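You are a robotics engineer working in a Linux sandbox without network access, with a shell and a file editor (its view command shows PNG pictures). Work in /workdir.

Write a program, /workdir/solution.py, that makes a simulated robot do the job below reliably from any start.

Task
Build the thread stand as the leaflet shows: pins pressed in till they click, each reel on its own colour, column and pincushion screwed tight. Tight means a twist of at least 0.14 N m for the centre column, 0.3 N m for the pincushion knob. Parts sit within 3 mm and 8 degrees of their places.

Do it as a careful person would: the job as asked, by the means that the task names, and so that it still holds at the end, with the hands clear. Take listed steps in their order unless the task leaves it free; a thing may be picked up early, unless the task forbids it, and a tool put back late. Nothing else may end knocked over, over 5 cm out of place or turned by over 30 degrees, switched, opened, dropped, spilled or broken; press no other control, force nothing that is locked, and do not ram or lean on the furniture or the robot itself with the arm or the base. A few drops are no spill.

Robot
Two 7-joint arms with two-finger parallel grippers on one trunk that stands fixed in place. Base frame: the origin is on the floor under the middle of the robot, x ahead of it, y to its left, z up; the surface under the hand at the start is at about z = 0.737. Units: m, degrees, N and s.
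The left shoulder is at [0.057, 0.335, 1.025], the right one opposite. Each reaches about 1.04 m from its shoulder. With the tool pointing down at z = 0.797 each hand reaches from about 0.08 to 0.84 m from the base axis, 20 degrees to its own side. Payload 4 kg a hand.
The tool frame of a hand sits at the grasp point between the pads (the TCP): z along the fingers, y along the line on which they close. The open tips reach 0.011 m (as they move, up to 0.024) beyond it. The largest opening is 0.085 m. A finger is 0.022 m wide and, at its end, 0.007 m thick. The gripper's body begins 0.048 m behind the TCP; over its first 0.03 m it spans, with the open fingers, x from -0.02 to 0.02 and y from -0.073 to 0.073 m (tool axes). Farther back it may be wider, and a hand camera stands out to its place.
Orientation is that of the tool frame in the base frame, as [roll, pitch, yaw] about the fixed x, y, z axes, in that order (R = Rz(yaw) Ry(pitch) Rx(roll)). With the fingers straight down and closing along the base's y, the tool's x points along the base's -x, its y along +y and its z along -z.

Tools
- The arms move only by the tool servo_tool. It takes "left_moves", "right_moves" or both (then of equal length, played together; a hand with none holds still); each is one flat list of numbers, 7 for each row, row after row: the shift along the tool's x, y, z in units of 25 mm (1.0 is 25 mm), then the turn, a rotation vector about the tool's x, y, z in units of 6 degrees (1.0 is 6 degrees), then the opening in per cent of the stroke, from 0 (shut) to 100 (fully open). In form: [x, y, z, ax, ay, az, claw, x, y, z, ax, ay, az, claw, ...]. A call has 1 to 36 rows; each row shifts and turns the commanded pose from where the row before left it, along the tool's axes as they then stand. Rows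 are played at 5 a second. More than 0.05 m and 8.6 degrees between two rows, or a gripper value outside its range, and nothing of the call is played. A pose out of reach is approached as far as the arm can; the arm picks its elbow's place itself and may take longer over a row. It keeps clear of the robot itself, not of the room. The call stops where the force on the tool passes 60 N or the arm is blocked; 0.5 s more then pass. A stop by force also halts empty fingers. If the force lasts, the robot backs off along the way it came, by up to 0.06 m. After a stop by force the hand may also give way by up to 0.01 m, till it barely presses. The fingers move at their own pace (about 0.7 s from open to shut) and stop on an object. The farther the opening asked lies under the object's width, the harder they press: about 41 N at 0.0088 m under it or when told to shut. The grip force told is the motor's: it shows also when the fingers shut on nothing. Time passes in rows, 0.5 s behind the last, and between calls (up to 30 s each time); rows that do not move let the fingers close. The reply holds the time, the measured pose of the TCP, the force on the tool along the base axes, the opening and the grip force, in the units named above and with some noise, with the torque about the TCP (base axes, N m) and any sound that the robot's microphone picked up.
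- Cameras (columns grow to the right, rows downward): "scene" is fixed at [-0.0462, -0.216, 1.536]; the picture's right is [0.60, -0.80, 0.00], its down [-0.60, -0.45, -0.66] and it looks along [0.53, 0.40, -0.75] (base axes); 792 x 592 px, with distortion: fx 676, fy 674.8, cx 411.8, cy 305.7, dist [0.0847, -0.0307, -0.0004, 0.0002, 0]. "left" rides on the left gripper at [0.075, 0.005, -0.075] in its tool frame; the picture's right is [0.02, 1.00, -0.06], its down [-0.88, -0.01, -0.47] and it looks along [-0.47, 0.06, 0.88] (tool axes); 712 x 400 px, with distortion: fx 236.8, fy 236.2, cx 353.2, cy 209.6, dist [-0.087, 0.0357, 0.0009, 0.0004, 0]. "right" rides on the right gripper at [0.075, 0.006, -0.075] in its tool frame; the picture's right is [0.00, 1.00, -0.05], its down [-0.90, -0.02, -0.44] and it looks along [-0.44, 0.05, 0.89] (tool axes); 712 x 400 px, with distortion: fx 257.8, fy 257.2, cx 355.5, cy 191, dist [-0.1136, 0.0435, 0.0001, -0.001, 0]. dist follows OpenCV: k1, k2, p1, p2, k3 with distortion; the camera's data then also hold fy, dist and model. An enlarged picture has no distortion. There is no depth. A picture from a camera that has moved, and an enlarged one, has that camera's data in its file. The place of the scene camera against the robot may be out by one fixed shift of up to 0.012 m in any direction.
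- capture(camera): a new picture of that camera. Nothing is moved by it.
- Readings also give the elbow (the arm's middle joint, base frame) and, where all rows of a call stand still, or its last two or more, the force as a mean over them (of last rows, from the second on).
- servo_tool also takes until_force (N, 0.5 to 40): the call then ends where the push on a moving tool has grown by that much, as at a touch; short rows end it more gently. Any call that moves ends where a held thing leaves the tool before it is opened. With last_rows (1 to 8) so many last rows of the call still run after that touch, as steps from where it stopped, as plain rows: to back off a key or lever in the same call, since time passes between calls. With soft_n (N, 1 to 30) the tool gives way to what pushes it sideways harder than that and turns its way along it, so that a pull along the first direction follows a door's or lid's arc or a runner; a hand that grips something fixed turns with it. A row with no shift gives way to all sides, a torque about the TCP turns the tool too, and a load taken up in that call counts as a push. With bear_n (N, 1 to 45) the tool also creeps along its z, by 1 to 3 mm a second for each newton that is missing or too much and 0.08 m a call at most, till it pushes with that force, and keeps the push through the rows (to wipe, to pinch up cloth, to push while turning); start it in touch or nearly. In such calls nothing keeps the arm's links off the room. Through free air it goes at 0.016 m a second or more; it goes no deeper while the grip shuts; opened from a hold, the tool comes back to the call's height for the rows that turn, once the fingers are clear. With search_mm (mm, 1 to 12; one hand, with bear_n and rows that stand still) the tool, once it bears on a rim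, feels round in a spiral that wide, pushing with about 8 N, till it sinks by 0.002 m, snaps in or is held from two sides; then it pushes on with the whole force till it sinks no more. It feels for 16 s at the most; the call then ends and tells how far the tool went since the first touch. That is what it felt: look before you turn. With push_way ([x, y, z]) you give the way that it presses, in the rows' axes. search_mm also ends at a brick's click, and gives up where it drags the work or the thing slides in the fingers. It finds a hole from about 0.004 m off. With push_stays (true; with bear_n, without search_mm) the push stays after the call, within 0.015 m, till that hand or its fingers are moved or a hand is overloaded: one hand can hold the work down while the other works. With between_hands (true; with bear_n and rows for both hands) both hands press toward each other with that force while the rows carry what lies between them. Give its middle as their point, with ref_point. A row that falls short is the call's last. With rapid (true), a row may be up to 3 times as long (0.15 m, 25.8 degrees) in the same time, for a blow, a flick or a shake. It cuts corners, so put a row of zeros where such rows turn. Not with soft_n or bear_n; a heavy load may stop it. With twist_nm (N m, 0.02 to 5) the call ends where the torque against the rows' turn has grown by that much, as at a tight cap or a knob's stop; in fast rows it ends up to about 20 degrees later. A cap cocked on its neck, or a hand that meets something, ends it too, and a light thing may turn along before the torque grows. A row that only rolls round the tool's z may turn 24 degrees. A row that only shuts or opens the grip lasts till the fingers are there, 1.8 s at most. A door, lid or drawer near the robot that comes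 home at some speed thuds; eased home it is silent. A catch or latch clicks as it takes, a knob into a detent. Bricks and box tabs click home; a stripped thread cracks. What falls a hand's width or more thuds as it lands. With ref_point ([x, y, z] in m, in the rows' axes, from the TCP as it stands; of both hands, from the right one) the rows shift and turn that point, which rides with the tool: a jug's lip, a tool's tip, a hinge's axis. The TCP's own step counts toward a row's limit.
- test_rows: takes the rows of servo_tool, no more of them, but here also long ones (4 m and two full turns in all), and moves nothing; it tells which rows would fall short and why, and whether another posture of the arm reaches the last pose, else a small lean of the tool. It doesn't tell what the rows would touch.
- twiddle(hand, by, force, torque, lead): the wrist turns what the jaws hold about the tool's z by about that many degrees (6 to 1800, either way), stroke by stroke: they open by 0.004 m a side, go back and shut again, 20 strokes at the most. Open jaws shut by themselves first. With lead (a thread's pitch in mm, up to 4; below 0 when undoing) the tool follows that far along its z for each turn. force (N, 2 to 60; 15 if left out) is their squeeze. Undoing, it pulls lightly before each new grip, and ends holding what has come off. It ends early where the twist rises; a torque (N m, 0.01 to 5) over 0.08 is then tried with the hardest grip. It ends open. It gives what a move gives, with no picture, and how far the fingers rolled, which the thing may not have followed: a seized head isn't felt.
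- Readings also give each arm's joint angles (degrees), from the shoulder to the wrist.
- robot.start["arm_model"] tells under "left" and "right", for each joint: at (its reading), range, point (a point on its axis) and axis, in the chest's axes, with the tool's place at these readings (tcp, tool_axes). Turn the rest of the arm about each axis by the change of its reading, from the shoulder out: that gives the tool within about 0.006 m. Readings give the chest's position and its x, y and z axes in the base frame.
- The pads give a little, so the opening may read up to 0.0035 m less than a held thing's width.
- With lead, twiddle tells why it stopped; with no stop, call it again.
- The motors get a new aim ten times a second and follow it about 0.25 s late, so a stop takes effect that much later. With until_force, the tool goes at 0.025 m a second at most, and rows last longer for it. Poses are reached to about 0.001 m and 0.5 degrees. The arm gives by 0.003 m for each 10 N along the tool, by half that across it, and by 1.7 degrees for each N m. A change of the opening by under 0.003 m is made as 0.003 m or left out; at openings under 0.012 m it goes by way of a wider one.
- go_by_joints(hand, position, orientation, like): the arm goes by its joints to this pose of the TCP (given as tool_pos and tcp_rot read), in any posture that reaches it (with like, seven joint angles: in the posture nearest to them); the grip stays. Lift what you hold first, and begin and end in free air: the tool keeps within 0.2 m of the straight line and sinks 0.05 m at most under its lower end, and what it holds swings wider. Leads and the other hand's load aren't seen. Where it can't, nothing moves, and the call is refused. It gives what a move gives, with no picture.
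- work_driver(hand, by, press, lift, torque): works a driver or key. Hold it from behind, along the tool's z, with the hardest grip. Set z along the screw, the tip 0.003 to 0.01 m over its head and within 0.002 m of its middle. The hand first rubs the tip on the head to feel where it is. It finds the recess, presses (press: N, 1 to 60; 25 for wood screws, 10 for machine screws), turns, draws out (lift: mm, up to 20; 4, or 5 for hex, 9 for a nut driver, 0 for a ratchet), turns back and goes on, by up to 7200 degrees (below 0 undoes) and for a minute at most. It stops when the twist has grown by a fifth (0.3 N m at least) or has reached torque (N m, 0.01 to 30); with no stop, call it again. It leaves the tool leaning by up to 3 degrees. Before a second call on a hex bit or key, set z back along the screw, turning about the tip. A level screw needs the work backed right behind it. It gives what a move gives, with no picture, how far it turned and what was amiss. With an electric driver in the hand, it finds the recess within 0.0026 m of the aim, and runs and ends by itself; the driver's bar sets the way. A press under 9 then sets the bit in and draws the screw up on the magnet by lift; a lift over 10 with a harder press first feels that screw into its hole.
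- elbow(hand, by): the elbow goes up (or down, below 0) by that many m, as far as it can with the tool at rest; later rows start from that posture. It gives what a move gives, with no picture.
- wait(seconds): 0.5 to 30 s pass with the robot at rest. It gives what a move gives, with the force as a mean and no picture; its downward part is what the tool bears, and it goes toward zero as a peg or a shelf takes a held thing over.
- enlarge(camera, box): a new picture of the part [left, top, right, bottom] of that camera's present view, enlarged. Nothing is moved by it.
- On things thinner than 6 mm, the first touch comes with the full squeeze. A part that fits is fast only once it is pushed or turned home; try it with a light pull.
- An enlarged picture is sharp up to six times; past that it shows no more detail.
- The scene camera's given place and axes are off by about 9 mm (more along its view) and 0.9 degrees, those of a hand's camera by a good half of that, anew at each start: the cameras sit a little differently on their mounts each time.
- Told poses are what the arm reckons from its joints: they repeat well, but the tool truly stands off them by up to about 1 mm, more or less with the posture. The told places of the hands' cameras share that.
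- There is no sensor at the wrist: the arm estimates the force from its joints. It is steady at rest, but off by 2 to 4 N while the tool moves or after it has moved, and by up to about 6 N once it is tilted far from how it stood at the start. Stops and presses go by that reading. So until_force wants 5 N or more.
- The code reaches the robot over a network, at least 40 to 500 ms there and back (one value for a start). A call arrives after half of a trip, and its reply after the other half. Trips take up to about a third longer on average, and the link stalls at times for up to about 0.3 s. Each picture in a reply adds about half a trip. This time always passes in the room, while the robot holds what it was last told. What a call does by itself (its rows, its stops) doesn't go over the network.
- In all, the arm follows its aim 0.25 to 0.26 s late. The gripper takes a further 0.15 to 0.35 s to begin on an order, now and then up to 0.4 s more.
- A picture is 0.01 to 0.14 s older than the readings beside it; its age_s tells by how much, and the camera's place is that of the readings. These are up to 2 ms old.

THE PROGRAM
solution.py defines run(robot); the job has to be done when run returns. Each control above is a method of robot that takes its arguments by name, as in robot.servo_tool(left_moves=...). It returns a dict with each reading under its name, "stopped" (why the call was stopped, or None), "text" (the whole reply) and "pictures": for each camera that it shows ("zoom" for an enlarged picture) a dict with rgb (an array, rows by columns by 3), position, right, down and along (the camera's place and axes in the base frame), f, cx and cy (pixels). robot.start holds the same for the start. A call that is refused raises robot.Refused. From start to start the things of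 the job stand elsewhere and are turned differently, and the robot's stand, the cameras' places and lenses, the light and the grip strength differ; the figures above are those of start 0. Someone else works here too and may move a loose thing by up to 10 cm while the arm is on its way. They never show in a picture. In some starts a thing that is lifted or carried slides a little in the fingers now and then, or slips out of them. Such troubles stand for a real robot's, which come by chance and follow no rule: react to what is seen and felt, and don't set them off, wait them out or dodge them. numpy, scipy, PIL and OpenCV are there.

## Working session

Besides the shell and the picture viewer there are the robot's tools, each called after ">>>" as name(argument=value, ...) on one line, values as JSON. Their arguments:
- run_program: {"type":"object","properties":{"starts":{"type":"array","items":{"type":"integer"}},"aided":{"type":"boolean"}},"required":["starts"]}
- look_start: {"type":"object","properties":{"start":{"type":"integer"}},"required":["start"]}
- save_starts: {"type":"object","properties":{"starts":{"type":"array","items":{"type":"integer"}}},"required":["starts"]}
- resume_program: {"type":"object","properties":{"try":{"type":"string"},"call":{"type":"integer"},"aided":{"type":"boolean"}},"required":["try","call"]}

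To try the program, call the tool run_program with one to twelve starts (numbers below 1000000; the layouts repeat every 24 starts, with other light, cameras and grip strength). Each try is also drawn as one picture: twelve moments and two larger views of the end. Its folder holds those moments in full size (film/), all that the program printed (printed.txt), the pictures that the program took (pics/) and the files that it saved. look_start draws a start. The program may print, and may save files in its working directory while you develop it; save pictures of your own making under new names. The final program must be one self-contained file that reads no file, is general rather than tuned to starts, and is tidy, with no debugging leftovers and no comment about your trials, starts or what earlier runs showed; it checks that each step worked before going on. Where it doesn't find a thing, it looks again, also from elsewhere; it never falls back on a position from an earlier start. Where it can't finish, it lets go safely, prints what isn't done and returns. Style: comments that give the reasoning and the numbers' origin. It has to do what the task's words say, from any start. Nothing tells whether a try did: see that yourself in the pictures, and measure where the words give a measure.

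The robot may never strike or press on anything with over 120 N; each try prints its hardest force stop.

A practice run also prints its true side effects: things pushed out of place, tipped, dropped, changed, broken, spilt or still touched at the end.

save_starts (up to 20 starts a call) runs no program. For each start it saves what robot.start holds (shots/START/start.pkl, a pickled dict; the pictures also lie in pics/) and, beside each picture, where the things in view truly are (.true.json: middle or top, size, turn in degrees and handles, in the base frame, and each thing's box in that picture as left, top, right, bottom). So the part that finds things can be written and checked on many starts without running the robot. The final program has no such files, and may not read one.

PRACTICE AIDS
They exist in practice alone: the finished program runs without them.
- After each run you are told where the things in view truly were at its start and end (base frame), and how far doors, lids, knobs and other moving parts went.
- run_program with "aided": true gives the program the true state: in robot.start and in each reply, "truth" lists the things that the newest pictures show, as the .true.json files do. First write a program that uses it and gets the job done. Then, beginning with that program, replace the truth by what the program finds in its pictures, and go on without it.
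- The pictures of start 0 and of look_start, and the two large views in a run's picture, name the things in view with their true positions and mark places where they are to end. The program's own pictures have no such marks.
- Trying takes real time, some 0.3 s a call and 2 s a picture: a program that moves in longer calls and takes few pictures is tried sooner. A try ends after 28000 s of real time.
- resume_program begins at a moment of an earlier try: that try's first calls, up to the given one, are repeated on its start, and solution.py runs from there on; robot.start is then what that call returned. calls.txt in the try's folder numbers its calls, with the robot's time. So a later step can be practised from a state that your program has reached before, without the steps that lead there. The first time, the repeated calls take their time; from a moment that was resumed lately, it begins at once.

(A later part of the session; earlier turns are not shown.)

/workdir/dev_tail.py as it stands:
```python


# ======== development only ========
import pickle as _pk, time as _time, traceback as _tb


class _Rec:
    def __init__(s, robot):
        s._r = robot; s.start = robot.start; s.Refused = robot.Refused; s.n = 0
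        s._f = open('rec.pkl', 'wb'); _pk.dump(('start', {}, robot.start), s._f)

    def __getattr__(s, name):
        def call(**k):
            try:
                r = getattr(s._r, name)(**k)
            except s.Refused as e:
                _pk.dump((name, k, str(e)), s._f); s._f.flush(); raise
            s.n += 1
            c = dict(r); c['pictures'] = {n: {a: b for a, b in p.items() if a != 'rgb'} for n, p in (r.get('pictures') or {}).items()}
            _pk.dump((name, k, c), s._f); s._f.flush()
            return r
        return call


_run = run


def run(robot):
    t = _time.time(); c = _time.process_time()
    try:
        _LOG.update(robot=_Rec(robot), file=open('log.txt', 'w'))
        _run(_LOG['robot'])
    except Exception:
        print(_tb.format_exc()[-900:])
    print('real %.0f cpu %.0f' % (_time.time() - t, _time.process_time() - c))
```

```bash
cd /workdir && cat src/h_job.py
```

```text
# ---------------------------------------------------------------- the assembly

# `upright` is the hand's pitch at which the part, so gripped, stands upright.
Grip = namedtuple("Grip", "part width position yaw pitch upright arm cost", defaults=(None, 0))
PLAY = 0.005        # between the open pads and the part, each side
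LEAD = 0.00125      # both studs have an M8 thread
TIGHT = {COLUMN: 0.14, CUSHION: 0.3}    # N m, as the task asks
PUSHES = (34, 42, 50, 56)   # N: a push fit may take 42, and the arm stops at 60

# The leaflet's order: each step is a shape and the number of its seat.
STEPS = [(COLUMN, 0), *[(PIN, k) for k in range(6)], *[(REEL, k) for k in range(6)],
         (TIER, 0), *[(BOBBIN, k) for k in range(5)], (CUSHION, 0)]


def room(obstacles, position, yaw, pitch, gap):
    """How far the hand stays from the obstacles at that pose."""
    close = obstacles[np.linalg.norm(obstacles - position, axis=1) < (0.4 if pitch else 0.2)]
    return box_distance((close - position) @ tool_axes(yaw, pitch), [*finger_boxes(gap), *BODY_BOXES])


def slanted_position(part, yaw, pitch, lowest):
    """The TCP for slanted pads that bear on the part's waist, their low corner at height `lowest`."""
    waist = part.place(part.shape.waist * UP)
    rise, slant, side = waist[2] - lowest, np.radians(abs(pitch)), -np.sign(pitch)
    # The level line through the waist crosses the 22 mm wide pad between these two marks.
    ends = rise * np.tan(slant), max(-rise / np.tan(slant), rise * np.tan(slant) - 0.022 / np.cos(slant))
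    corner = at_height(waist - side * heading(yaw) * np.mean(ends), lowest)
    return corner - tool_axes(yaw, pitch) @ [side * 0.011, 0, tip_reach(part.width)]


def ways_to_grip(part, lead):
    """Yields each way of taking the part. Best the pads' middle is `lead` mm to the camera side of it."""
    tips, width = part.place(part.shape.tips * UP), part.width
    if part.tilt < 10:
        for yaw in range(0, 360, 10):
            for off in (0, -6, 6):      # mm off the pads' middle, for a part that stands against something
                position = tips + tip_reach(width) * part.axis + off * MM * heading(yaw)
                yield Grip(part, width, position, yaw, 0, 0, cost=abs(off - lead))
            for pitch in (-15, 15):     # for places too near the shoulder or too far from it
                yield Grip(part, width, slanted_position(part, yaw, pitch, tips[2]), yaw, pitch, pitch, cost=lead)
        return
    floor = part.skin[:, 2].min() + min(1.5 * MM, part.radius / 6)
    for end, side in itertools.product([part, part.reversed()][:1 + part.shape.reversible], (-1, 1)):
        yaw, aligned = bearing(-side * end.axis), side * end.tilt
        if end.tilt < 50:
            yield Grip(end, width, end.place(end.shape.tips * UP) + tip_reach(width) * end.axis, yaw, aligned, 0)
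        lowest = max(floor, end.place(end.shape.waist * UP)[2] - np.clip(end.shape.waist - end.shape.tips, 0, 0.008))
        yaws = range(0, 360, 30) if end.tilt > 170 else [yaw]
        for yaw, pitch in itertools.product(yaws, (-35, -25, -12, 12, 30, 50, 60)):
            if bends_to(pitch - aligned, 90):       # it can be laid on its side at least
                position = slanted_position(end, yaw, pitch, floor if abs(end.tilt - 90) < 10 else lowest)
                yield Grip(end, width, position, yaw, pitch, pitch - aligned)
    if abs(part.tilt - 90) < 15 and part.height < WIDEST - 2 * PLAY:
        # A part that has rolled against something is taken by its ends, if need be with the pads' very edges.
        for side, off in itertools.product((-90, 90), (0, -5, 5, -7.5, 7.5, -9, 9)):
            yaw = bearing(part.axis) + side
            position = at_height(part.middle, floor + tip_reach(part.height)) + off * MM * heading(yaw)
            yield Grip(part, part.height, position, yaw, 0, 180, cost=off ** 2 / 10)


def is_on(part, seat):
    """Whether the part is in the seat's hole or on its pin, if only part way."""
    return apart(part.foot, seat.foot) < 0.005 and part.foot[2] < seat.foot[2] + seat.shape.mouth + MM


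class Job(Bench):
    """The leaflet's steps."""

    def __init__(self, robot):
        super().__init__(robot)
        self.to_do = list(STEPS)

    # ---- taking a part

    def best_grip(self, part, seat, keep=None):
        """The roomiest way to take the part; rather one that serves for fitting it, and rather `keep`."""
        obstacles = [self.obstacles(but=part), self.mat.surroundings()]
        if part.skin[:, 2].min() < self.mat.middle[2] - 0.004 and not 10 <= part.tilt < 50:
            ground = self.mat.ground(0.004).reshape(-1, 3)
            obstacles.append(ground[abs(self.mat.outside(ground)) < Mat.MARGIN] - MM * UP)
        obstacles = np.vstack(obstacles)
        fitters, tree, grips = self.fitters(seat), KDTree(obstacles), []
        # The obstacles are drawn a few mm too large, so as mishaps mount a tighter fit is worth a guarded try.
        tightest = -min(1 + self.mishaps, 6) * MM
        # To put a bobbin back beside the pincushion, the fingers' links have to keep outward of it.
        for grip in ways_to_grip(part, 6 if self.fitted(CUSHION) else 0):
            pose = position, yaw, pitch = grip.position, grip.yaw, grip.pitch
            arms = [arm for arm in self.arms if self.can_go(arm, *pose)]
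            free = room(obstacles, *pose, grip.width + 2 * PLAY) if arms else 0
            for arm in arms if free > tightest else []:
                eye = position + 0.03 * UP + tool_axes(yaw, pitch) @ arm.mount
                view = tree.query(np.linspace(part.middle, eye, 30)[3:])[0].min()   # room round the line of sight
                # All drawbacks are weighed as so many mm of room.
                regrips = int(grip.upright != 0 or arm not in fitters) + 2 * (not bends_to(grip.upright))
                swing = abs(arm.unwound(yaw, position) - arm.unwound(seat_bearing(seat, self.base, arm), seat.foot))
                cost = (grip.cost - min(6 * free, free, 0.012) / MM - min(view, 0.008) / MM / 2 + 7 * regrips
                        + swing / 200 + abs(pitch) / 20 + 6 * (PITCHES[0] < grip.upright < -20)
                        + 2 * apart(position, arm.shoulder))
                if keep and arm is keep.arm and abs(wrap(yaw - keep.yaw)) < 8:
                    cost -= 2
                grips.append(grip._replace(arm=arm, cost=cost))
        return min(grips, key=lambda grip: grip.cost, default=None)

    def at_ease(self, arm, place, margin):
        """Whether the arm can work straight down at that place and so far round it."""
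        return all(self.can_go(arm, place + shift, bearing(place - arm.shoulder), 0) for shift in margin * spokes(4))

    def fitters(self, seat):
        """The arms that reach the seat with ease; else the nearer one."""
        place = at_height(seat.foot, self.base.foot[2] + 0.09)
        return ([arm for arm in self.arms if self.at_ease(arm, place, 0)]
                or [min(self.arms, key=lambda arm: apart(arm.shoulder, place))])

    def inspect(self, part, grip):
        """Measures the part from three places over it. It may have been moved since it was last seen."""
        arm, axes, views = grip.arm, tool_axes(grip.yaw), []
        self.make_way(arm)
        obstacles = self.obstacles()
        for back, aside, up in ((0.06, 0.03, 0.06), (0.03, -0.04, 0.05), (0, 0, 0.03)):
            position = grip.position + axes @ [-back, aside, -up]
            while room(obstacles, position, grip.yaw, grip.pitch, 0.06) < 0.017:
                position += 0.005 * UP
            self.travel(arm, position, grip.yaw, grip.pitch, 0.06)
            views.append(arm.look(part.middle, 0.018 + max(part.radius, 0.3 * part.height)))
        others = self.near(part)
        found, merit = settle(nudge(part, views, square(0.012), others), views, 0.0025, (3, 3, 3, 5, 5, 5, 0.3), others)
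        if np.radians(found.tilt) * max(found.height, 2 * found.radius) < 1.3 * MM:     # no more than the fit's error
            found = fit(found.moved(turn=np.cross(found.axis, UP)), views, MM, (1, 1, 1, 0, 0, 1, 0), others)
        log("inspect", found, merit, found.foot - part.foot, [score(found, [v], others) for v in views])
        # From so close a true part scores well over `sure`. The last view alone tells that it is still there.
        if merit < 1.4 * part.sure:
            self.doubted.append(part)
        if min(merit, 1.4 * score(found, views[-1:], others)) < part.sure:
            raise Failure(f"the {part.name} is not where it was")
        self.replace(part, found)
        return found

    def take(self, seat):
        """Picks up a part for the seat, so that it can be fitted. Returns the arm that has it."""
        for _ in range(6):
            parts = [part for part in self.loose if part.shape is seat.shape and part.colour == seat.colour]
            parts = [part for part in parts if is_on(part, seat)] or parts
            if not parts:
                raise Failure(f"no {seat.name} is to be seen")
            choices = [(part, grip) for part in parts if (grip := self.best_grip(part, seat))]
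            if choices:     # one that has fallen on the base is in the way, so it comes first
                part, grip = min(choices, key=lambda choice: (
                    apart(choice[0].middle, self.base.foot) > self.base.radius, choice[1].cost))
                part = self.inspect(part, grip)
            else:
                self.doubted += parts
            if not choices or not (grip := self.best_grip(part, seat, keep=grip)):
                raise Failure(f"no hand can get at the {seat.name}")
            arm = grip.arm
            self.grasp(part, grip)
            if is_on(part, seat):       # it may be fast already, and would lift the whole stand
                return arm
            arm.move(arm.aim + 0.03 * UP, stride=0.008)
            if grip.upright != 0 or arm not in self.fitters(seat):
                self.set_aside(arm, seat)
            elif self.measure_load(arm) and part.shape is not PIN:      # a pin would hardly stay standing
                arm.go(arm.aim + (part.skin[:, 2].min() - arm.held.skin[:, 2].min()) * UP, stride=0.002, until_force=6)
                self.loose.append(part)
                self.let_go(arm)
            else:
                return arm
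        raise Failure(f"the {seat.name} could not be gripped well")

    def grasp(self, part, grip):
        """Comes down round the part, ready to stop at a touch, and shuts on it."""
        arm, opening = grip.arm, grip.width + 2 * PLAY
        log("pick", arm.side, grip.cost, grip.yaw, grip.pitch, grip.upright)
        self.make_way(arm)
        self.travel(arm, at_height(grip.position, part.skin[:, 2].max() + 0.045), grip.yaw, grip.pitch, opening)
        arm.open_to(opening)
        if not arm.go(grip.position + 0.004 * UP, stride=0.005, until_force=8):
            raise Failure(f"the fingers met something on their way to the {part.name}")
        arm.go(grip.position, stride=0.002, until_force=7)
        arm.open_to(0)
        log("  gap", arm.gap - grip.width, (arm.position - grip.position), arm.stopped[:20])
        if not -3.5 * MM < arm.gap - grip.width < 2 * MM:       # the pads give by up to 3.5 mm
            arm.open_to(max(arm.gap + 2 * PLAY, opening))
            raise Failure(f"the fingers did not get the {part.name}")
        arm.hold(grip.part)
        if not arm.holds_by_ends:       # the pads centre the part between them and turn it parallel to themselves
            waist = arm.load.place(part.shape.waist * UP)
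            squared = Rotation.align_vectors([arm.load.axis * [1, 0, 1]], [arm.load.axis])[0].as_matrix()
            arm.load = arm.load.carried(waist, np.eye(3), waist * [1, 0, 1], squared)
        arm.gripped = arm.load
        self.replace(part, None)

    def measure_load(self, arm):
        """Measures how the part sits in the fingers. True if it has slid or swung between the pads."""
        held = arm.gripped.carried(0, np.eye(3), arm.position, arm.axes)
        views = [arm.look(held.middle - 0.005 * UP, 0.018 + max(held.radius, 0.3 * held.height))]
        kept, kept_score = settle(held, views, 0.0015, (1, 1, 0, 0.1, 0.1, 2, 0), frame=arm.axes)
        # It may slide down till the pads hold only its top. Of poses that look alike, that is the likeliest.
        aside, down = np.mgrid[-4:5, -2:int(min(held.height, 0.035) / MM)].reshape(2, -1, 1) * MM
        shifts = aside * np.cross(arm.axes[:, 1], UP) - down * UP
        waist, fits = held.place(held.shape.waist * UP), []
        for angle in np.radians(np.arange(-27, 28, 3)):
            swung = held.carried(waist, np.eye(3), waist, Rotation.from_rotvec(angle * arm.axes[:, 1]).as_matrix())
            merits = support(swung, views, shifts, min(MM, held.radius / 6)) - (12 * abs(aside) + 2 * abs(down))[:, 0]
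            swung = swung.moved(shifts[merits.argmax()])
            fits.append((*settle(swung, views, 0.0015, (0.1, 1, 2, 0.1, 0.5, 2, 0), frame=arm.axes), abs(angle)))
        slid, slid_score, _ = max(fits, key=lambda hit: hit[1] - 0.3 * hit[2])
        # One picture tells depth and tilt poorly, so they stay as gripped unless the part has clearly moved.
        if held.shape is PIN:       # its top is in the dark, so all poses with the foot in one line of sight are alike
            sight = unit(kept.foot - views[0].eye)
            kept_score = max(merit for part, merit, _ in [(kept, kept_score, 0), *fits]
                             if np.linalg.norm(np.cross(part.foot - kept.foot, sight)) < MM)
        moved = kept_score < slid_score - 0.13 or abs((kept.foot - held.foot) @ arm.axes[:, 0]) > 1.3 * MM
        log("  load" + " SLID" * int(moved), (kept.foot - held.foot) @ arm.axes, [kept_score, slid_score], (slid.foot - held.foot) @ arm.axes, np.degrees(np.cross(held.axis, slid.axis) @ arm.axes[:, 1]))
        if max(kept_score, slid_score) < 0.2 and held.shape is not PIN:     # a pin hardly shows against its rack
            raise Failure(f"the {held.name} sits askew in the fingers")
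        arm.hold(slid if moved and slid_score > kept_score else kept)
        return moved

    def set_aside(self, arm, seat):
        """Puts the held part on a free spot of the mat, for a better grip or for the other hand."""
        part, now = arm.held, arm.attitude()[0]
        reach = part.radius if arm.can_stand_load else max(part.radius, part.height / 2)
        obstacles = np.vstack([self.obstacles(), self.mat.surroundings()])
        spots = self.mat.ground(0.02).reshape(-1, 3)
        spots = spots[self.mat.outside(spots) < -min(0.025 + reach, 0.06)]
        takers, over, choices = self.fitters(seat), (part.shape.tips + tip_reach(0)) * UP, []
        for spot, clear in zip(spots, KDTree(obstacles[:, :2]).query(spots[:, :2])[0] - reach):
            if clear > 0.008:
                # All drawbacks are weighed as so many metres of carrying.
                strain = sum(not any(self.at_ease(taker, spot + over, margin) for taker in takers)
< truncated lines 232-297 >
...lls where on that line."""
        arm.go(*arm.carry_pose(spot + 0.02 * UP, yaw), until_force=8)
        if arm.go(*arm.carry_pose(spot - 0.04 * UP, yaw), stride=0.002, until_force=6):
            raise Failure(f"the {arm.load.name} touches nothing")
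        part = arm.held
        sight = part.foot - arm.position - arm.axes @ arm.mount
        foot = part.foot + sight * (spot[2] - part.foot[2]) / sight[2]
        pads = arm.position + arm.axes @ arm.gripped.place(part.shape.waist * UP)
        swing = np.cross(part.axis, unit(pads - foot)) if part.shape is PIN else np.zeros(3)
        log("  touch", foot - part.foot, np.degrees(np.linalg.norm(swing)))
        arm.hold(part.moved(foot - part.foot, swing))
        arm.move(arm.aim + 0.02 * UP)

    def offer(self, arm, shape, k):
        """Brings the held part close over its seat. Returns the seat as measured."""
        seat, arm.heard = self.seat(shape, k), ""
        yaw, mouth = self.seat_yaw(arm, seat), shape.mouth * seat.scale * UP
        # From a little behind and above, the camera sees the seat past the held part.
        self.travel(arm, *arm.carry_pose(seat.foot + mouth + 0.03 * UP - 0.8 * seat.radius * heading(yaw), yaw))
        moved = self.measure_load(arm)
        views = self.sight_stand(arm, shape, arm.held)
        seat = self.seat(shape, k)
        if shape is TIER:
            yaw += wrap(seat.turn - arm.held.turn, TIER.period)
        if shape in (TIER, CUSHION):    # the stud's top is far over the base, so it is measured itself
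            column = self.fitted(COLUMN)
            guess = column.moved(at_height(self.fitted(TIER).foot - column.foot, 0)) if shape is CUSHION else column
            found = fit(guess, views, 0.0015, (1, 1, 0, 0, 0, 0, 0), [*self.near(column), arm.held])
            log("  stud", found.foot - guess.foot)
            seat = seat.moved(at_height(found.foot - seat.foot, 0))
        # The pincushion sinks as little as 1.3 mm as it finds its stud; only a touch tells the height so well.
        if shape is CUSHION or (shape is PIN and moved):
            self.touch_off(arm, seat.foot + mouth + 0.008 * heading(yaw + 90), yaw)
        # The arm ignores steps under 1 mm, so its landing error is worked off on the way down.
        for over in (0.014, 0.008, 0.004):
            if not arm.go(*arm.carry_pose(seat.foot + mouth + over * UP, yaw), stride=0.005, until_force=9):
                raise Failure(f"the {seat.name} met something over its seat")
        return seat

    def put_on(self, arm, shape, k):
        """Lowers the held part into its hole or over its pin, as far as it goes freely. Returns the seat."""
        for _ in range(3):
            seat = self.seat(shape, k)
            if is_on(arm.held, seat):
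                seat = seat.moved(at_height(arm.held.foot - seat.foot, 0))
            else:
                seat = self.offer(arm, shape, k)
            yaw = arm.attitude()[0] + (wrap(seat.turn - arm.held.turn, shape.period) if shape.period else 0)
            arm.go(*arm.carry_pose(seat.foot + 0.5 * MM * UP, yaw), stride=0.002, until_force=6)
            log("  down", arm.held.foot - seat.foot, arm.stopped[:20], arm.heard)
            inside = seat.place(shape.rest * UP)[2]
            if arm.held.foot[2] > inside:
                # It bears on the rim, where a pin catches even if it is only 0.3 mm off.
                arm.play([(arm.aim, arm.aim_axes)] * 3, bear_n=10 if shape is PIN else 8, search_mm=3)
                arm.follow(1.0)
                log("  feel", arm.held.foot - seat.foot, arm.stopped[29:80], arm.heard)
            if arm.held.foot[2] <= inside or "snap" in arm.heard:
                return seat
            lift = (seat.foot[2] + shape.mouth + 0.015 - arm.held.foot[2]) * UP
            if not arm.go(arm.aim + lift, stride=0.003, until_force=7):     # it has caught after all
                log("  caught")
                return seat
        raise Failure(f"the {seat.name} does not go on")

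    def press_in(self, arm, seat):
        """Presses a pin down till it clicks: in the grip, and if it slides there, with the shut finger tips."""
        # It clicks some mm short of home, so it is pressed even if it has clicked already.
        arm.press(arm.position + seat.foot - arm.held.place(PIN.waist * UP), PUSHES[0])
        self.let_go(arm)
        if "snap" in arm.heard:
            return
        home = seat.foot + (seat.height + tip_reach(0)) * UP
        arm.open_to(0)
        arm.move(home + PIN.mouth * UP, pitch=0)
        arm.go(home, stride=0.0015, until_force=5)
        for force in PUSHES:
            arm.press(home, force)
            if arm.position[2] < home[2] - 0.006 and "snap" not in arm.heard:
                raise Failure("a pin fell over")
            if arm.position[2] < home[2] + MM or "snap" in arm.heard:   # the catch holds it 3.5 mm higher
                return arm.move(at_height(arm.aim, home[2] + 0.03))
        raise Failure("a pin did not click")

    def screw_on(self, arm, seat):
        """Runs the part down its thread and tightens it."""
        held, arm.load = arm.held, None
        start = held.foot + (held.shape.tips * held.scale + tip_reach(held.width)) * UP
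        if np.linalg.norm(start - arm.position) > 0.003 or abs(arm.attitude()[1]) > 2:      # it has slid: grip anew
            arm.open_to(held.width + 4 * PLAY)
            arm.move(start, pitch=0, stride=0.005)
        depth, turns = held.foot[2] - seat.foot[2], 0.0
        pushes = itertools.cycle((9, 18, 2))    # a push keeps the base from turning, but uses up the pads' friction
        for _ in range(5 + int(depth / LEAD / 2)):
            reply = arm.call("twiddle", hand=arm.side, by=720, force=20, torque=0.3, lead=LEAD / MM)
            arm.follow(1.0)
            arm.opening = held.width + 2 * PLAY
            turns += abs(reply.get("fingers rolled", 720)) / 360
            log("  twiddle", arm.position - start, turns, reply["time"], arm.stopped, arm.heard)
            if arm.stopped and "twist" not in arm.stopped:
                break
            # If the twist has not risen long after it should have, the base may be turning along.
            if (arm.stopped or turns > depth / LEAD + 2) and self.tighten(arm, TIGHT[seat.shape], next(pushes)):
                return arm.move(at_height(arm.aim, held.skin[:, 2].max() + 0.05), stride=0.015)
            arm.move(start - min(turns * LEAD, depth) * UP)     # the hand lags behind the lead
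        raise Failure(f"the {seat.name} did not come tight")

    def tighten(self, arm, twist, push):
        """Turns on in small steps while it pushes down. True if that twist was passed."""
        opening = arm.opening
        arm.move(arm.aim, bearing(arm.aim - arm.shoulder))
        arm.open_to(0)
        slack, step = arm.torque[2], Rotation.from_euler("z", 1, degrees=True).as_matrix()
        seen = []   # dev
        for _ in range(18):     # the stop is stiff: a step adds up to 0.4 N m
            arm.play([(arm.aim, arm.aim_axes @ step)] * 3, bear_n=push, push_stays=True)
            seen.append(arm.torque[2] - slack)   # dev
            if arm.torque[2] - slack > twist + 0.25:
                break
        # The reading drifts by 0.15 N m as the arm moves; what lets off as the fingers open is good to 0.06.
        loaded = arm.torque[2]
        z = arm.position   # dev
        arm.open_to(opening)
        arm.follow(1.0)
        log("  tighten", seen, loaded - arm.torque[2], arm.position - z, arm.heard)
        return loaded - arm.torque[2] > twist + 0.06

    def tier_error(self):
        """The turn that would bring a peg of the tier in line with the red ring."""
        return wrap(self.base.turn - self.fitted(TIER).turn, TIER.period)

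    def square_tier(self, within):
        """Turns the tier, which is still loose on its stud, till a peg is in line with the red ring."""
        arm = self.fitters(self.base)[0]
        for _ in range(7):
            error = self.tier_error()
            log("  square", error)
            if abs(error) < within:
                return
            # Jaws that shut beside a peg or its bobbin draw it between them: 8 degrees are 5 mm.
            drawn = self.fitted(TIER).moved(turn=UP * np.radians(np.clip(error, -8, 8)))
            peg = max(drawn.place(np.c_[1.08 * PEGS, np.full(5, 12)] * MM), key=lambda at: apart(at, arm.shoulder))
            position = peg + tip_reach(0) * UP
            self.make_way(arm)
            self.travel(arm, position + 0.045 * UP, bearing(peg - drawn.foot), opening=0.038)
            if arm.go(position, stride=0.005, until_force=8):
                arm.open_to(0)
                arm.open_to(0.03)
            arm.move(position + 0.045 * UP, stride=0.015)
            self.sight_stand(arm, BOBBIN)
        raise Failure("the tier does not stay in line with the red ring")

    def find_on_seat(self, seat, views):
        """The part as the views show it on its seat, home or part way; None if it is not there."""
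        views, others = nearest_views(views, seat.middle), self.near(seat)
        heights = np.outer(np.arange(0, seat.shape.mouth, MM), UP)
        # It may lean by its play, but one view does not tell a lean from a height.
        tips = [np.zeros(3), *np.radians(3) * spokes(6 if len(views) > 1 else 0)]
        free = (0.3, 0.3, 2, *[2 * (len(views) > 1)] * 2, 3, 0)
        fits = [settle(nudge(seat.moved(turn=lean), views, heights, others), views, 0.002, free, others)
                for lean in tips]
        found, merit = max(fits, key=lambda hit: hit[1])
        log("  seated", found.foot - seat.foot, round(wrap(found.turn - seat.turn), 1), merit)
        return found if merit > 0.85 * seat.sure else None

    def attempt(self, shape, k):
        """Fetches a part, fits it and looks whether it sits in its place."""
        if shape in (BOBBIN, CUSHION) and not self.fitted(CUSHION):
            self.square_tier(2.5 if shape is CUSHION else 5)    # each bobbin may nudge it by a degree
        arm = self.take(self.seat(shape, k))
        seat = self.put_on(arm, shape, k)
        if shape in TIGHT:
            self.screw_on(arm, seat)
            views = self.look_round(arm)
            self.find_base(views)       # it turns along on the mat as the thread comes home
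        else:
            if shape is PIN:
                self.press_in(arm, seat)
            else:
                self.let_go(arm)
            views = self.sight_stand(arm, shape, seat)
        if not self.accept(self.seat(shape, k), views):
            raise Failure(f"the {seat.name} is not in its place")
        if shape is CUSHION and not self.confirm_bobbins(views):
            raise Failure("a bobbin has jumped off its peg")

    def find_home(self, seat, views):
        """The part as the views show it on its seat, if it is within the task's 3 mm of home."""
        found = self.find_on_seat(seat, views)
        # A pin is seen almost end on, which tells little of its height; its click vouches for that.
        return found if found and (seat.shape is PIN or found.foot[2] - seat.foot[2] <= 0.003) else None

    def confirm_bobbins(self, views):
        """A jolt may throw bobbins off their short pegs; their steps are then to be done again. True if none is."""
        lost = [part for part in self.built if part.shape is BOBBIN and not self.find_home(part, views)]
        for part in lost:
            self.built.remove(part)
            self.to_do.insert(0, (BOBBIN, peg_under(part, self.fitted(TIER))))
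        return not lost

    def accept(self, seat, views):
        """Counts the present step as done if the views show its part home."""
        if not (found := self.find_home(seat, views)):
            return False
        self.built.append(seat.moved(turn=UP * np.radians(wrap(found.turn - seat.turn))))
        self.to_do.pop(0)
        self.mishaps = 0
        for arm in self.arms:
            arm.heard = ""
        return True

    def recover(self, shape, k):
        """After a mishap: gets the hands clear, puts down what is held and sees where everything is now."""
        for arm in self.arms:
            self.get_clear(arm, self.seat(shape, k))
            if arm.load:
                self.set_aside(arm, self.seat(shape, k))
        views = self.survey()
        self.find_base(views)
        seat = self.seat(shape, k)
        self.loose = [part for part in self.loose if not is_on(part, seat)]
        # What only has to sit there may be in its place already; all else is taken up again where it is.
        if shape in (REEL, TIER, BOBBIN) and self.accept(seat, views):
            self.find_loose(views)
        else:
            self.find_loose(views, shape, self.find_on_seat(seat, views))

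    def get_clear(self, arm, seat):
        """Rises from wherever the hand was stopped. What is on its seat stays there."""
        if arm.load and is_on(arm.held, seat):
            arm.load = None
        if not arm.load:
            arm.open_to(max(arm.gap + 0.007, 0.014))
        arm.go(arm.aim + 0.04 * UP, stride=0.01)

    def build(self):
        """Works through the steps, and gives up at the twentieth mishap in one of them."""
        work = self.attempt
        while self.to_do:
            try:
                if self.base:
                    log("STEP" if work == self.attempt else "RECOVER", self.to_do[0][0].name, self.to_do[0][1])
                    work(*self.to_do[0])
                else:
                    self.first_look()
                work = self.attempt
            except Failure:
                log("TROUBLE", __import__("sys").exc_info()[1])
                self.mishaps += 1
                if self.mishaps == 20:
                    raise
                work = self.recover
        if abs(self.tier_error()) > 8:      # the task's tolerance
            raise Failure("the tier turned out of line as the pincushion came tight")

    def withdraw(self):
        """Puts down whatever is still held, and takes the hands clear."""
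        for arm in self.arms if self.base else []:
            with suppress(Failure):
                if arm.load:
                    self.get_clear(arm, self.seat(*self.to_do[0]))
                if arm.load:
                    self.set_aside(arm, self.base)
            with suppress(Failure):
                self.park(arm)


def seat_bearing(seat, base, arm):
    """Where the camera side should point at a seat: away from the column, else along the arm."""
    return bearing(seat.foot - (base.foot if apart(seat.foot, base.foot) > 0.01 else arm.shoulder))


def run(robot):
    job = Job(robot)
    try:
        job.build()
    except Failure as failure:
        left = Counter(shape.name for shape, _ in job.to_do)
        listed = ", ".join(f"{count} x {name}" for name, count in left.items())
        print(f"Not finished: {failure}. Still to be fitted: {listed or 'nothing'}.")
    job.withdraw()
```

```bash
cd /workdir && cat src/g_bench.py
```

```text
# ---------------------------------------------------------------- the bench: what is where

RING_HUES = np.array([5, 25, 46, 120, 225, 276])    # of COLOURS, roughly; reels are matched to the hues seen
TABLE = 0.737       # its rough height, to aim the first looks; the true one is measured at the base
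OVER_STAND = 0.215  # at this height the open hand clears the finished stand (176 mm)
RACK = 0.018        # height of the rack that the pins come in
KIT = {TIER: 1, CUSHION: 1, COLUMN: 1, REEL: 6, BOBBIN: 5, PIN: 6}     # big ones first: they explain more edges


def hue(points, views, screens):
    """The hue of a surface, from those of its points that the views show."""
    seen = [np.zeros((1, 3))]
    for view in views:
        free = view.shows(points) & ~np.any([part.hides(points, view.eye) for part in screens], axis=0)
        seen.append(view.colours(points[None])[0][free])
    return float(cv2.cvtColor(np.float32([[np.median(np.vstack(seen), 0)]]), cv2.COLOR_RGB2HSV)[0, 0, 0])


def tilted_poses(shape, scale, tilt):
    """The part tilted in every direction. It lies with its middle, or leans with its low edge, on the origin."""
    span = 1 if tilt == 0 else 180 if tilt == 90 and shape.reversible else 360
    poses = []
    for way in np.arange(0, span, 8 if shape.height > 0.05 else 20):
        pose = Part(shape, np.zeros(3), scale).moved(turn=heading(way + 90) * np.radians(tilt))
        lowest = min(pose.skin, key=lambda point: point[2])
        poses.append(pose.moved(-(lowest if tilt % 90 else at_height(pose.middle, lowest[2]))))
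    if shape is CUSHION and tilt == 0:      # on its head it has much the same outline
        poses.append(poses[0].reversed())
    return poses


def leans(shape):
    """The tilts at which a part may lean on something, 7 mm apart at its far end; the flattest first."""
    step = np.degrees(0.007 / max(shape.height, 2 * shape.radius))
    slopes = np.arange(step, 85, step)[:10]
    return slopes if shape.height < 2 * shape.radius else 90 - slopes


class Bench:
    """Knows where everything stands, and moves the hands about without touching it."""

    def __init__(self, robot):
        self.arms = [Arm(robot, "left"), Arm(robot, "right")]
        self.mat = self.base = self.hues = None
        self.loose, self.built = [], []
        self.doubted = []       # parts that no close look has confirmed
        self.fixtures = np.zeros((0, 3))
        self.mishaps = 0        # since the last part was fitted

    def first_look(self):
        """Finds the mat, calibrates the cameras over it and takes stock."""
        z = TABLE + Mat.THICK
        self.mat = self.mat or Mat(self.overview(), z)
        views = self.survey()
        for arm in 2 * self.arms:   # more marks match the second time
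            calibrate(arm, [view for view in views if view.arm is arm], z)
        self.find_base(views)
        self.mat = Mat(views, self.base.foot[2])
        self.find_loose(views)
        # What covers the mat and is no part is the pins' rack or the like.
        covered = self.mat.covered
        for part in [self.base, *self.loose]:
            if part.shape is not PIN:
                covered = covered[np.linalg.norm((covered - part.middle)[:, :2], axis=1) > part.radius + 0.01]
        self.fixtures = np.vstack([covered + height * UP for height in (RACK / 3, RACK)])

    @property
    def sidestep(self):
        """When a step fails repeatedly, each look round is taken from another place."""
        return 0.03 * heading(110 * self.mishaps) * (self.mishaps > 1)

    def overview(self):
        """Views of the whole table, from high up before each shoulder."""
        views = []
        for yaw, pitch in ((-155, 15), (-90, -15)):
            for arm in self.arms:
                arm.move([0.44, 0.31 * arm.outward, TABLE + 0.32] + self.sidestep, yaw * arm.outward, pitch)
            views += [arm.look(arm.position + 0.3 * arm.axes[:, 2], 0.3) for arm in self.arms]
        return views

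    def survey(self):
        """Each camera looks over its half of the mat from four sides, at various pitches."""
        views = []
        for arm in self.arms:
            self.make_way(arm)
            lefts = [0.40, 0.24, 0.08]
            for yaw, back, pitches in ((-180, -0.05, (10, 0, 15)), (-90, 0, (-10, 15, 0)),
                                       (0, 0.02, (0, 15, -5)), (90, 0, (15, 0, -10))):
                for left, pitch in zip(lefts, pitches):
                    position = self.mat.point(back, left * arm.outward, OVER_STAND) + self.sidestep
                    ahead = bearing(position - arm.shoulder)
                    turn = ahead + np.clip(self.mat.turn + yaw * arm.outward - ahead, -150, 150)
                    if arm.reaches(position, turn, pitch):
                        self.travel(arm, position, turn, pitch, WIDEST)
                        views.append(arm.look(arm.position + arm.axes @ [0.03, 0, 0.21], 0.16))
                lefts.reverse()
        return views

    def look_round(self, arm):
        """Three views of the stand from all round, each from as nearly over it as the arm reaches."""
        views = []
        for yaw in bearing(self.base.foot - arm.shoulder) + np.array([-110, 0, 110]):
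            places = np.linspace(self.base.foot + 0.02 * heading(yaw) + 0.25 * UP, self.park_place(arm), 11)
            self.travel(arm, max(places, key=lambda place: arm.reaches(place, yaw)), yaw, opening=WIDEST)
            views.append(arm.look(self.base.foot + 0.06 * UP, 0.1))
        return views

    def find_base(self, views):
        """Finds the big disc with six rings, and which ring is the red one."""
        # At first its size is open by some per cent and the table's height by a centimetre.
        sizes = [self.base.scale] if self.base else (0.94, 1.0)
        discs = [Part(DISC, [0, 0, z], size) for size in sizes for z in ([0] if self.base else (-0.007, 0.007))]
        guesses = [Part(BASE, disc.foot, disc.scale) for disc in scan(discs, views, self.mat.ground(0.006), 0.15)[:3]]
        free, found = (9, 9, 9, 0, 0, 3, 5), []
        if self.base:
            guesses = [self.base, *(self.base.moved(at_height(guess.foot - self.base.foot, 0)) for guess in guesses)]
            free = (9, 9, 0, 0, 0, 3, 0)
        for guess, reach in itertools.product(guesses, (0.003, 0.008)):
            near = nearest_views(views, guess.middle)
            base = settle(guess, near, reach, free, self.built_on(guess))[0]
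            # At 18 mm from its hole a ring shows even with the reel on it.
            hues = [hue(base.place(([*hole, 24] + 18 * spokes(24)) * MM), views, [base, *self.built_on(base)])
                    for hole in HOLES]
            red = min(range(6), key=lambda k: abs(wrap(np.roll(hues, -k) - RING_HUES)).sum())
            base = base.moved(turn=UP * np.radians(60 * red))
            found.append((score(base, near, self.built_on(base)), base, np.roll(hues, -red)))
        merit, base, hues = max(found, key=lambda hit: hit[0], default=(0, None, None))
        log("base", base, base and base.turn, merit, hues)
        if merit < 0.3:
            raise Failure("the base is not to be seen")
        if not self.base:
            self.hues = hues
        self.base, self.built = base, self.built_on(base)
        if tier := self.fitted(TIER):
            self.remeasure(tier, nearest_views(views, tier.middle))

    def built_on(self, base):
        """What has been built so far, were the base to stand there."""
        return [part.carried(self.base.foot, self.base.axes, base.foot, base.axes) for part in self.built]

    def fitted(self, shape):
        return next((part for part in self.built if part.shape is shape), None)

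    def remeasure(self, bearer, views, *newcomer):
        """Brings the place and turn of the base or the tier up to date, with all that is on it."""
        body, others = bearer, [*self.near(bearer), *newcomer]
        if bearer.shape is TIER:
            bobbins = [part for part in self.built + list(newcomer)
                       if part.shape is BOBBIN and part.foot[2] < bearer.middle[2]]
            body, others = laden(bearer, bobbins), [part for part in others if part not in bobbins]
        found, merit = settle(nudge(body, views, square(0.015), others), views, 0.002, (3, 3, 0, 0, 0, 3, 0), others)
        log("  sight", found.foot - bearer.foot, wrap(found.turn - self.base.turn), merit)
        if merit < bearer.shape.sure:
            raise Failure(f"the {bearer.name} is not where it was")
        self.base, *self.built = [part.carried(bearer.foot, bearer.axes, found.foot, found.axes)
                                  if part.foot[2] >= bearer.foot[2] else part for part in [self.base, *self.built]]

    def find_loose(self, views, in_work=None, begun=None):
        """Finds the parts that are still to go on: where they were, else upright, on their side or leaning."""
        before, self.loose = self.loose, [begun] if begun else []
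        found = self.examine(before, views)
        for shape, tilt in [*itertools.product(KIT, [0]), *itertools.product(KIT, [90]),
                            *((shape, tilt) for shape in KIT for tilt in leans(shape))]:
            self.collect(found, 1)      # what is doubted has to wait till all its rivals are known
            if self.missing(shape):
                ground = self.ground(np.clip(shape.radius / 6, 0.002, 0.005), shape is in_work)
                hits = scan(tilted_poses(shape, self.base.scale, tilt), views, ground, 0.6 * shape.sure)
                found += self.examine(hits, views, self.missing(shape) + 12)
        self.collect(found, 0.3)        # even a faint likeness is worth a close look
        reels = [part for part in self.loose if part.shape is REEL]
        thread = np.vstack([14.5 * spokes(16) + z * UP for z in (14, 22, 30)]) * MM
        hues = np.array([hue(reel.place(thread), views, [self.base, *self.built, *self.loose]) for reel in reels])
        for k, colour in zip(*linear_sum_assignment(wrap(hues[:, None] - self.hues) ** 2)):
            self.replace(reels[k], Part(REEL, reels[k].foot, reels[k].scale, reels[k].axes, COLOURS[colour]))

    def missing(self, shape):
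        held = [arm.load for arm in self.arms if arm.load]
        return KIT[shape] - sum(part.shape is shape for part in self.built + self.loose + held)

    def ground(self, step, dropped):
        """A grid of points on what a part may rest on: table, mat and rack; if it was dropped, base and tier too."""
        grid = self.mat.ground(step)
        grid[KDTree(self.fixtures).query(grid + RACK * UP)[0] < 0.003, 2] += RACK
        for part, height in ((self.base, 24), (self.fitted(TIER), 8)):
            if part and dropped:
                on_it = np.linalg.norm((grid - part.foot)[..., :2], axis=-1) < part.radius
                grid[on_it, 2] = part.place(height * MM * UP)[2]
        return grid

    def examine(self, hits, views, most=None):
        """Fits the hits that nothing known explains. Returns each with a measure of trust, over 1 if it is sure."""
        hits = [hit for hit in hits if not any(part.overlaps(hit) for part in [self.base, *self.built, *self.loose])]
        found = [settle(hit, nearest_views(views, hit.middle), 0.003, (3, 3, 3, 3, 3, 3, 0), self.near(hit))
                 for hit in hits[:most]]
        return [(part, merit / part.sure * 0.7 ** sum(map(part.matches, self.doubted))) for part, merit in found]

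    def collect(self, found, least):
        """Adds the most trusted parts to the stock, as many as are missing."""
        for part, trust in sorted(found, key=lambda hit: -hit[1]):
            if trust > least and self.missing(part.shape) and not any(other.overlaps(part) for other in self.loose):
                log("collect", part, trust)
                self.loose.append(part)

    def replace(self, old, new):
        self.loose = [part for part in self.loose if part is not old] + ([new] if new else [])

    def near(self, part, but=None):
        """The other parts that may hide this one or be in the hand's way."""
        return [other for other in [self.base, *self.built, *self.loose]
                if other not in (part, but) and apart(other.middle, part.middle) < 0.12 + other.radius]

    def obstacles(self, but=None):
        parts = [part for part in [self.base, *self.built, *self.loose] if part not in (None, but)]
        return np.vstack([self.fixtures, *(part.skin for part in parts)])

    def travel(self, arm, position, yaw, pitch=0.0, opening=None):
        """Goes up, across and down to the pose."""
        if not arm.load:
            arm.untangle()
        old_yaw, old_pitch, _ = arm.attitude()
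        if abs(arm.unwound(yaw, position) - old_yaw) > 30:      # a wrist that turns while it is bent far may flip over
            if abs(old_pitch) > 20:
                self.cross(arm, arm.aim, old_yaw, 0, opening)
            if abs(pitch) > 20:
                self.cross(arm, position, yaw, 0, opening)
        self.cross(arm, position, yaw, pitch, opening)
        if arm.aim[2] > position[2] + 1.5 * MM:
            arm.move(position, stride=0.025)

    def cross(self, arm, position, yaw, pitch, opening):
        """Goes up and across to over the pose, no higher than is needed to clear everything."""
        before, after = arm.attitude()[:2], np.array([arm.unwound(yaw, position), pitch])
        boxes = [*finger_boxes(arm.gap), *finger_boxes(opening or arm.gap), *BODY_BOXES]
        if arm.load:
            boxes.append([arm.load.skin.min(0), arm.load.skin.max(0)])
        obstacles, z = self.obstacles(), max(arm.aim[2], position[2])
        # A loose part may have been moved into the way, so longer moves pass over the tallest.
        tallest = max([0.01, *(part.height for part in self.loose if apart(arm.aim, position) > 0.01)])
        for t in np.linspace(0, 1, 3 + int(apart(arm.aim, position) / 0.02 + abs(after - before).max() / 12)):
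            axes, at = tool_axes(*(before + t * (after - before))), arm.aim + t * (position - arm.aim)
            z = max(z, self.mat.middle[2] + tallest + 0.01 - (corners(np.array(boxes)) @ axes[2]).min())
            close = obstacles[np.linalg.norm((obstacles - at)[:, :2], axis=1) < 0.15 + 0.3 * apart(axes[:, 2], UP)]
            while box_distance((close - at_height(at, z)) @ axes, boxes) < 0.015:
                z += 0.01
        if z > arm.aim[2] + MM:
            arm.move(at_height(arm.aim, z), stride=0.025)
        arm.opening = opening or arm.opening
        arm.swing(at_height(position, z), yaw, pitch)

    def park_place(self, arm):
        """High over the arm's own end of the mat, which leaves the middle to the other arm."""
        return np.array([0.44, arm.outward * max(0.42, 0.36 + arm.outward * self.mat.middle[1]),
                         self.mat.middle[2] + 0.28])

    def park(self, arm):
        if np.linalg.norm(arm.aim - self.park_place(arm)) > 0.02:
            self.travel(arm, self.park_place(arm), 0.0)

    def make_way(self, arm):
        self.park(self.other(arm))

    def other(self, arm):
        return self.arms[arm is self.arms[0]]

    def can_go(self, arm, position, yaw, pitch):
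        """Whether the arm can work at that pose, and over it, while the other one is parked."""
        wrist = position - arm.hand * tool_axes(yaw, pitch)[:, 2]
        # Each hand's camera stands out by 0.11 m.
        return (min(apart(at, self.park_place(self.other(arm))) for at in (position, wrist)) > 0.26
                and all(arm.reaches(position + lift * UP, yaw, pitch) for lift in (0, 0.12)))
```

```bash
cd /workdir && cat t30.py && cat resume.py && ls runs | tail -30
```

```text
import lib,resume,st,io,time,numpy as np,sys
from lib import *
lib._LOG['file']=io.StringIO()
F=st.firsts()
for run,start,n in F[int(sys.argv[1])::2]:
    J=resume.load(lib,None,resume.state(run,start,n)); J.mishaps=0
    out=[]; t=time.time()
    J.put_down=lambda arm,spot,yaw:(spot,yaw)
    for shape,k in STEPS:
        seat=J.seat(shape,k)
        parts=[p for p in J.loose if p.shape is shape and p.colour==seat.colour]
        ch=[(p,g) for p in parts if (g:=J.best_grip(p,seat))]
        if not ch: out.append(f'NOGRIP {seat.name}'); J.built.append(seat); continue
        part,grip=min(ch,key=lambda c:c[1].cost)
        hops=0
        while (grip.upright!=0 or grip.arm not in J.fitters(seat)) and hops<4:
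            arm=grip.arm; arm.aim=arm.position=grip.position; arm.aim_axes=arm.axes=tool_axes(grip.yaw,grip.pitch); arm.gap=grip.width; arm.joints=arm.joints*0
            arm.hold(grip.part); J.replace(part,None); hops+=1
            try: spot,yaw=J.set_aside(arm,seat)
            except Failure as e: out.append(f'FAIL {e}'); arm.load=None; break
            pos,yaw,pitch=arm.resting_pose(spot,yaw)
            part=arm.load.carried(0,np.eye(3),pos,tool_axes(yaw,pitch)); arm.load=None; J.loose.append(part)
            grip=J.best_grip(part,seat)
        if hops: out.append(f'{shape.name[:4]}x{hops}')
        J.replace(part,None); J.built.append(seat)
    print(start,'%.0fs'%(time.time()-t),' '.join(out),flush=True)
"""python3 resume.py RUN START CALL [exp.py]: solution.py = src + job state at that call + go(job)"""
import sys,gc,io,os,pickle,base64,zlib,types,subprocess,numpy as np
from replay import *
def state(run,start,n):
    d=folder(run,start); f=f'{d}/state{n}.bin'
    if not os.path.exists(f):
        m=types.ModuleType('old'); exec(compile(open(d+'/solution.py').read(),'old','exec'),m.__dict__)
        R=Replay(d); R.R=R.R[:n+1]; m._LOG['file']=io.StringIO()
        try: m._run(R)
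        except (Diverged,Exception) as e:
            print('replay ended:',repr(e)); job=[o for o in gc.get_objects() if type(o) is m.Job][0]
        class P(pickle.Pickler):
            def persistent_id(s,o):
                if o is R: return 'robot'
                if type(o) is m.Shape: return [k for k,v in m.__dict__.items() if v is o][0]
                if isinstance(o,type) and o.__module__=='old': return o.__name__
        for a in job.arms: a.lens=dict(a.lens,rgb=a.lens['rgb']*0)
        b=io.BytesIO(); P(b,4).dump(job); open(f,'wb').write(zlib.compress(b.getvalue()))
    return open(f,'rb').read()
def load(lib,robot,blob):
    class U(pickle.Unpickler):
        def persistent_load(s,k): return robot if k=='robot' else getattr(lib,k)
    return U(io.BytesIO(zlib.decompress(blob))).load()
if __name__=='__main__':
    blob=state(*map(int,sys.argv[1:4]))
    src=open(sys.argv[4]).read() if len(sys.argv)>4 else 'def go(job):\n    job.build()\n'
    src+=f'''

def run(robot):
    import pickle,io,zlib,base64
    class U(pickle.Unpickler):
        def persistent_load(s,k): return robot if k=='robot' else globals()[k]
    job=U(io.BytesIO(zlib.decompress(base64.b64decode({base64.b64encode(blob)!r})))).load()
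    r=robot.wait(seconds=0.5)
    for a in job.arms: a.read(r); a.follow(1.0)
    go(job)
'''
    open('/tmp/exp.py','w').write(src); subprocess.run(['python3','build.py','/tmp/exp.py'])
034_start1019
034_start1021
034_start1023
034_start1028
034_start1030
035_start1013
035_start1021
035_start1030
035_start1035
035_start1037
035_start1040
035_start1047
035_start1050
036_start2000
036_start2001
036_start2002
036_start2003
036_start2004
036_start2005
036_start2006
036_start2007
036_start2008
036_start2009
036_start2010
036_start2011
037_start2004
038_start2004
039_start2004
040_start2004
041_start2004
```

```bash
cd /workdir && export OMP_NUM_THREADS=1 && (timeout 550 python3 t30.py 0 > /tmp/t30a.txt 2>&1 & timeout 550 python3 t30.py 1 > /tmp/t30b.txt 2>&1; wait); cat /tmp/t30a.txt /tmp/t30b.txt | cut -c1-160
```

```text
11 23s reelx1 reelx1
1 21s reelx1 reelx1 bobbx1 bobbx1
2 24s tierx1 bobbx1
0 22s tierx1
12 22s 
4 23s reelx1
7 22s bobbx1
10 21s reelx1
17 21s 
19 23s reelx1
21 25s reelx1 reelx1
4 23s reelx1
1011 24s bobbx1 bobbx1 pincx1
1016 20s pinx1 pinx1
1021 23s tierx1 bobbx1 pincx1
1028 21s 
5 24s NOGRIP pin tierx1 pincx1
15 22s tierx1 bobbx1 bobbx1 bobbx1
22 24s reelx1 tierx1 bobbx1 bobbx1 pincx1
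10 21s reelx1
14 21s 
6 23s colux1 tierx1 bobbx1 bobbx1
9 23s bobbx1
16 19s pinx1 tierx1 bobbx1
18 22s reelx1 tierx1
20 22s 
23 25s 
6 22s colux1 tierx1 bobbx1 bobbx1
1013 25s tierx1 pincx1
1019 22s reelx1 reelx1
1023 22s tierx1 bobbx1 bobbx1 bobbx1
1030 23s reelx1 tierx1 bobbx1 bobbx1 pincx1
```

```bash
cd /workdir && cat replay.py && cat harvest.py | head -50 && cat hv.py | head -40 && cat chk.py && cat build.py
```

```text
import pickle,glob,cv2,numpy as np
np.set_printoptions(precision=4,suppress=True,linewidth=170)
def folder(run,start='*'): return sorted(glob.glob(f'/workdir/runs/{int(run):03d}_start{start}'))[0]
def records(d):
    out=[]
    with open(d+'/rec.pkl','rb') as f:
        while True:
            try: out.append(pickle.load(f))
            except Exception: return out
class Diverged(BaseException): pass
class Replay:
    class Refused(Exception): pass
    def __init__(s,d):
        s.d=d; s.R=records(d); s.start=s.R[0][2]; s.n=0
        fs=sorted(glob.glob(d+'/pics/*.png'),key=lambda f:int(f.split('/')[-1].split('_')[0]))
        idx=[i for i,r in enumerate(s.R) if i and isinstance(r[2],dict) and r[2]['pictures']]
        s.files=dict(zip(idx,fs[len(fs)-len(idx):]))
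    def reply(s,i):
        r=dict(s.R[i][2])
        r['pictures']={n:dict(p,rgb=cv2.imread(s.files[i])[:,:,::-1].copy()) for n,p in r['pictures'].items()}
        return r
    def __getattr__(s,name):
        def call(**k):
            s.n+=1
            if s.n>=len(s.R) or s.R[s.n][0]!=name: raise Diverged(f'call {s.n}: {name} vs {s.R[s.n][0] if s.n<len(s.R) else None}')
            if isinstance(s.R[s.n][2],str): raise s.Refused(s.R[s.n][2])
            return s.reply(s.n)
        return call
    def views(s,lib,lo=0,hi=10**9):
        arms={h:lib.Arm(s,h) for h in ('left','right')}; out=[]
        for i,(name,k,r) in enumerate(s.R[:hi]):
            if isinstance(r,str): continue
            if 'left_tool_pos' in r:
                for a in arms.values(): a.read(r)
            if name=='enlarge' and i>=lo:
                v=lib.View(arms[k['camera']],s.reply(i)['pictures']['zoom']); v.n=i; v.truth=r.get('truth'); out.append(v)
        return arms,out
"""harvest(run,start): for each enlarge call: caller, job's parts at that time (plain data)"""
import sys,gc,io,os,pickle,types,numpy as np
from replay import *
def harvest(run,start):
    d=folder(run,start); f=d+'/harvest.pkl'
    if not os.path.exists(f):
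        m=types.ModuleType('old'); exec(compile(open(d+'/solution.py').read(),'old','exec'),m.__dict__)
        R=Replay(d); m._LOG['file']=io.StringIO(); out={}; look=m.Arm.look
        names={v:k for k,v in m.__dict__.items() if type(v) is m.Shape}
        P=lambda p: p and (names[p.shape],p.foot,p.scale,p.axes,p.colour)
        def spy(arm,*a):
            fr=sys._getframe(1); chain=[]; job=None
            while fr:
                chain.append(fr.f_code.co_name)
                job=job or next((o for o in fr.f_locals.values() if type(o) is m.Job),None)
                fr=fr.f_back
            v=look(arm,*a)
            out[R.n]=dict(chain=chain[:3],held=P(arm.held) if arm.load else None,base=P(job.base),built=[P(p) for p in job.built],loose=[P(p) for p in job.loose],err=arm.mount_error)
            return v
        m.Arm.look=spy
        try: m._run(R)
        except (Diverged,Exception) as e: print('ended',repr(e))
        pickle.dump(out,open(f,'wb'))
    return pickle.load(open(f,'rb'))
def cases(lib,run,start,lo=0,hi=10**9):
    H=harvest(run,start); arms,V=Replay(folder(run,start)).views(lib,lo,hi)
    P=lambda t: t and lib.Part(getattr(lib,t[0]),t[1],t[2],lib.Rotation.from_matrix(t[3]).as_matrix(),t[4])
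    for v in V:
        if v.n not in H: continue
        h=H[v.n]; v.arm.mount_error=h['err']; v.correct(); v.chain=h['chain']; v.held=P(h['held']); v.base=P(h['base']); v.built=list(map(P,h['built'])); v.loose=list(map(P,h['loose']))
    return [v for v in V if v.n in H]
if __name__=='__main__':
    for s in sys.argv[2:]: harvest(sys.argv[1],s)
"""python3 hv.py RUN START LASTCALL: harvest only up to a call"""
import sys,replay,harvest
n=int(sys.argv[3]); old=replay.records
def records(d): return old(d)[:n+1]
class R(replay.Replay):
    def __init__(s,d): super().__init__(d); s.R=s.R[:n+1]
harvest.Replay=R
harvest.harvest(sys.argv[1],sys.argv[2])
"""python3 chk.py RUN: sounds, hardest force and mishaps of each try"""
import sys,glob,re,collections,numpy as np
from replay import records
for d in sorted(glob.glob(f'runs/{int(sys.argv[1]):03d}_start*')):
    R=[r for r in records(d) if isinstance(r[2],dict)]
    S=collections.Counter(str(r[2].get('heard')) for r in R if r[2].get('heard'))
    L=[l.rstrip() for l in open(d+'/log.txt')]; step=''; ev=[]
    for l in L:
        w=l.split()
        if w[1]=='STEP': step=w[2][:3]+w[3] if w[2]!='pincushion' else 'cush'
        if w[1]=='TROUBLE': ev.append(f"{w[0]} {step}: {' '.join(w[2:])[:70]}")
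        if w[1]=='tighten': ev.append('T'+l.split(']')[1].split()[0])
        if w[1]=='touch' or (w[1]=='square' and abs(float(w[2]))>2.5): ev.append(' '.join(w))
    print(d[9:],dict(S),'; '.join(ev))
import sys,glob
files=sorted(glob.glob('/workdir/src/*.py'))
src=''.join(open(f).read() for f in files).rstrip()+'\n'
open('/workdir/lib.py','w').write(src)
final=''.join(l for f in files if not f.endswith('z_log.py') for l in open(f) if not l.strip().startswith('log(') and not l.rstrip().endswith('# dev')).rstrip()+'\n'
compile(final,'final','exec'); open('/workdir/final.py','w').write(final)
if len(sys.argv)>1:
    if sys.argv[1]!='final':
        if sys.argv[1]!='dev': src+='\n\n'+open(sys.argv[1]).read()
        src+=open('/workdir/dev_tail.py').read()
    else: src=final
    open('/workdir/solution.py','w').write(src)
```

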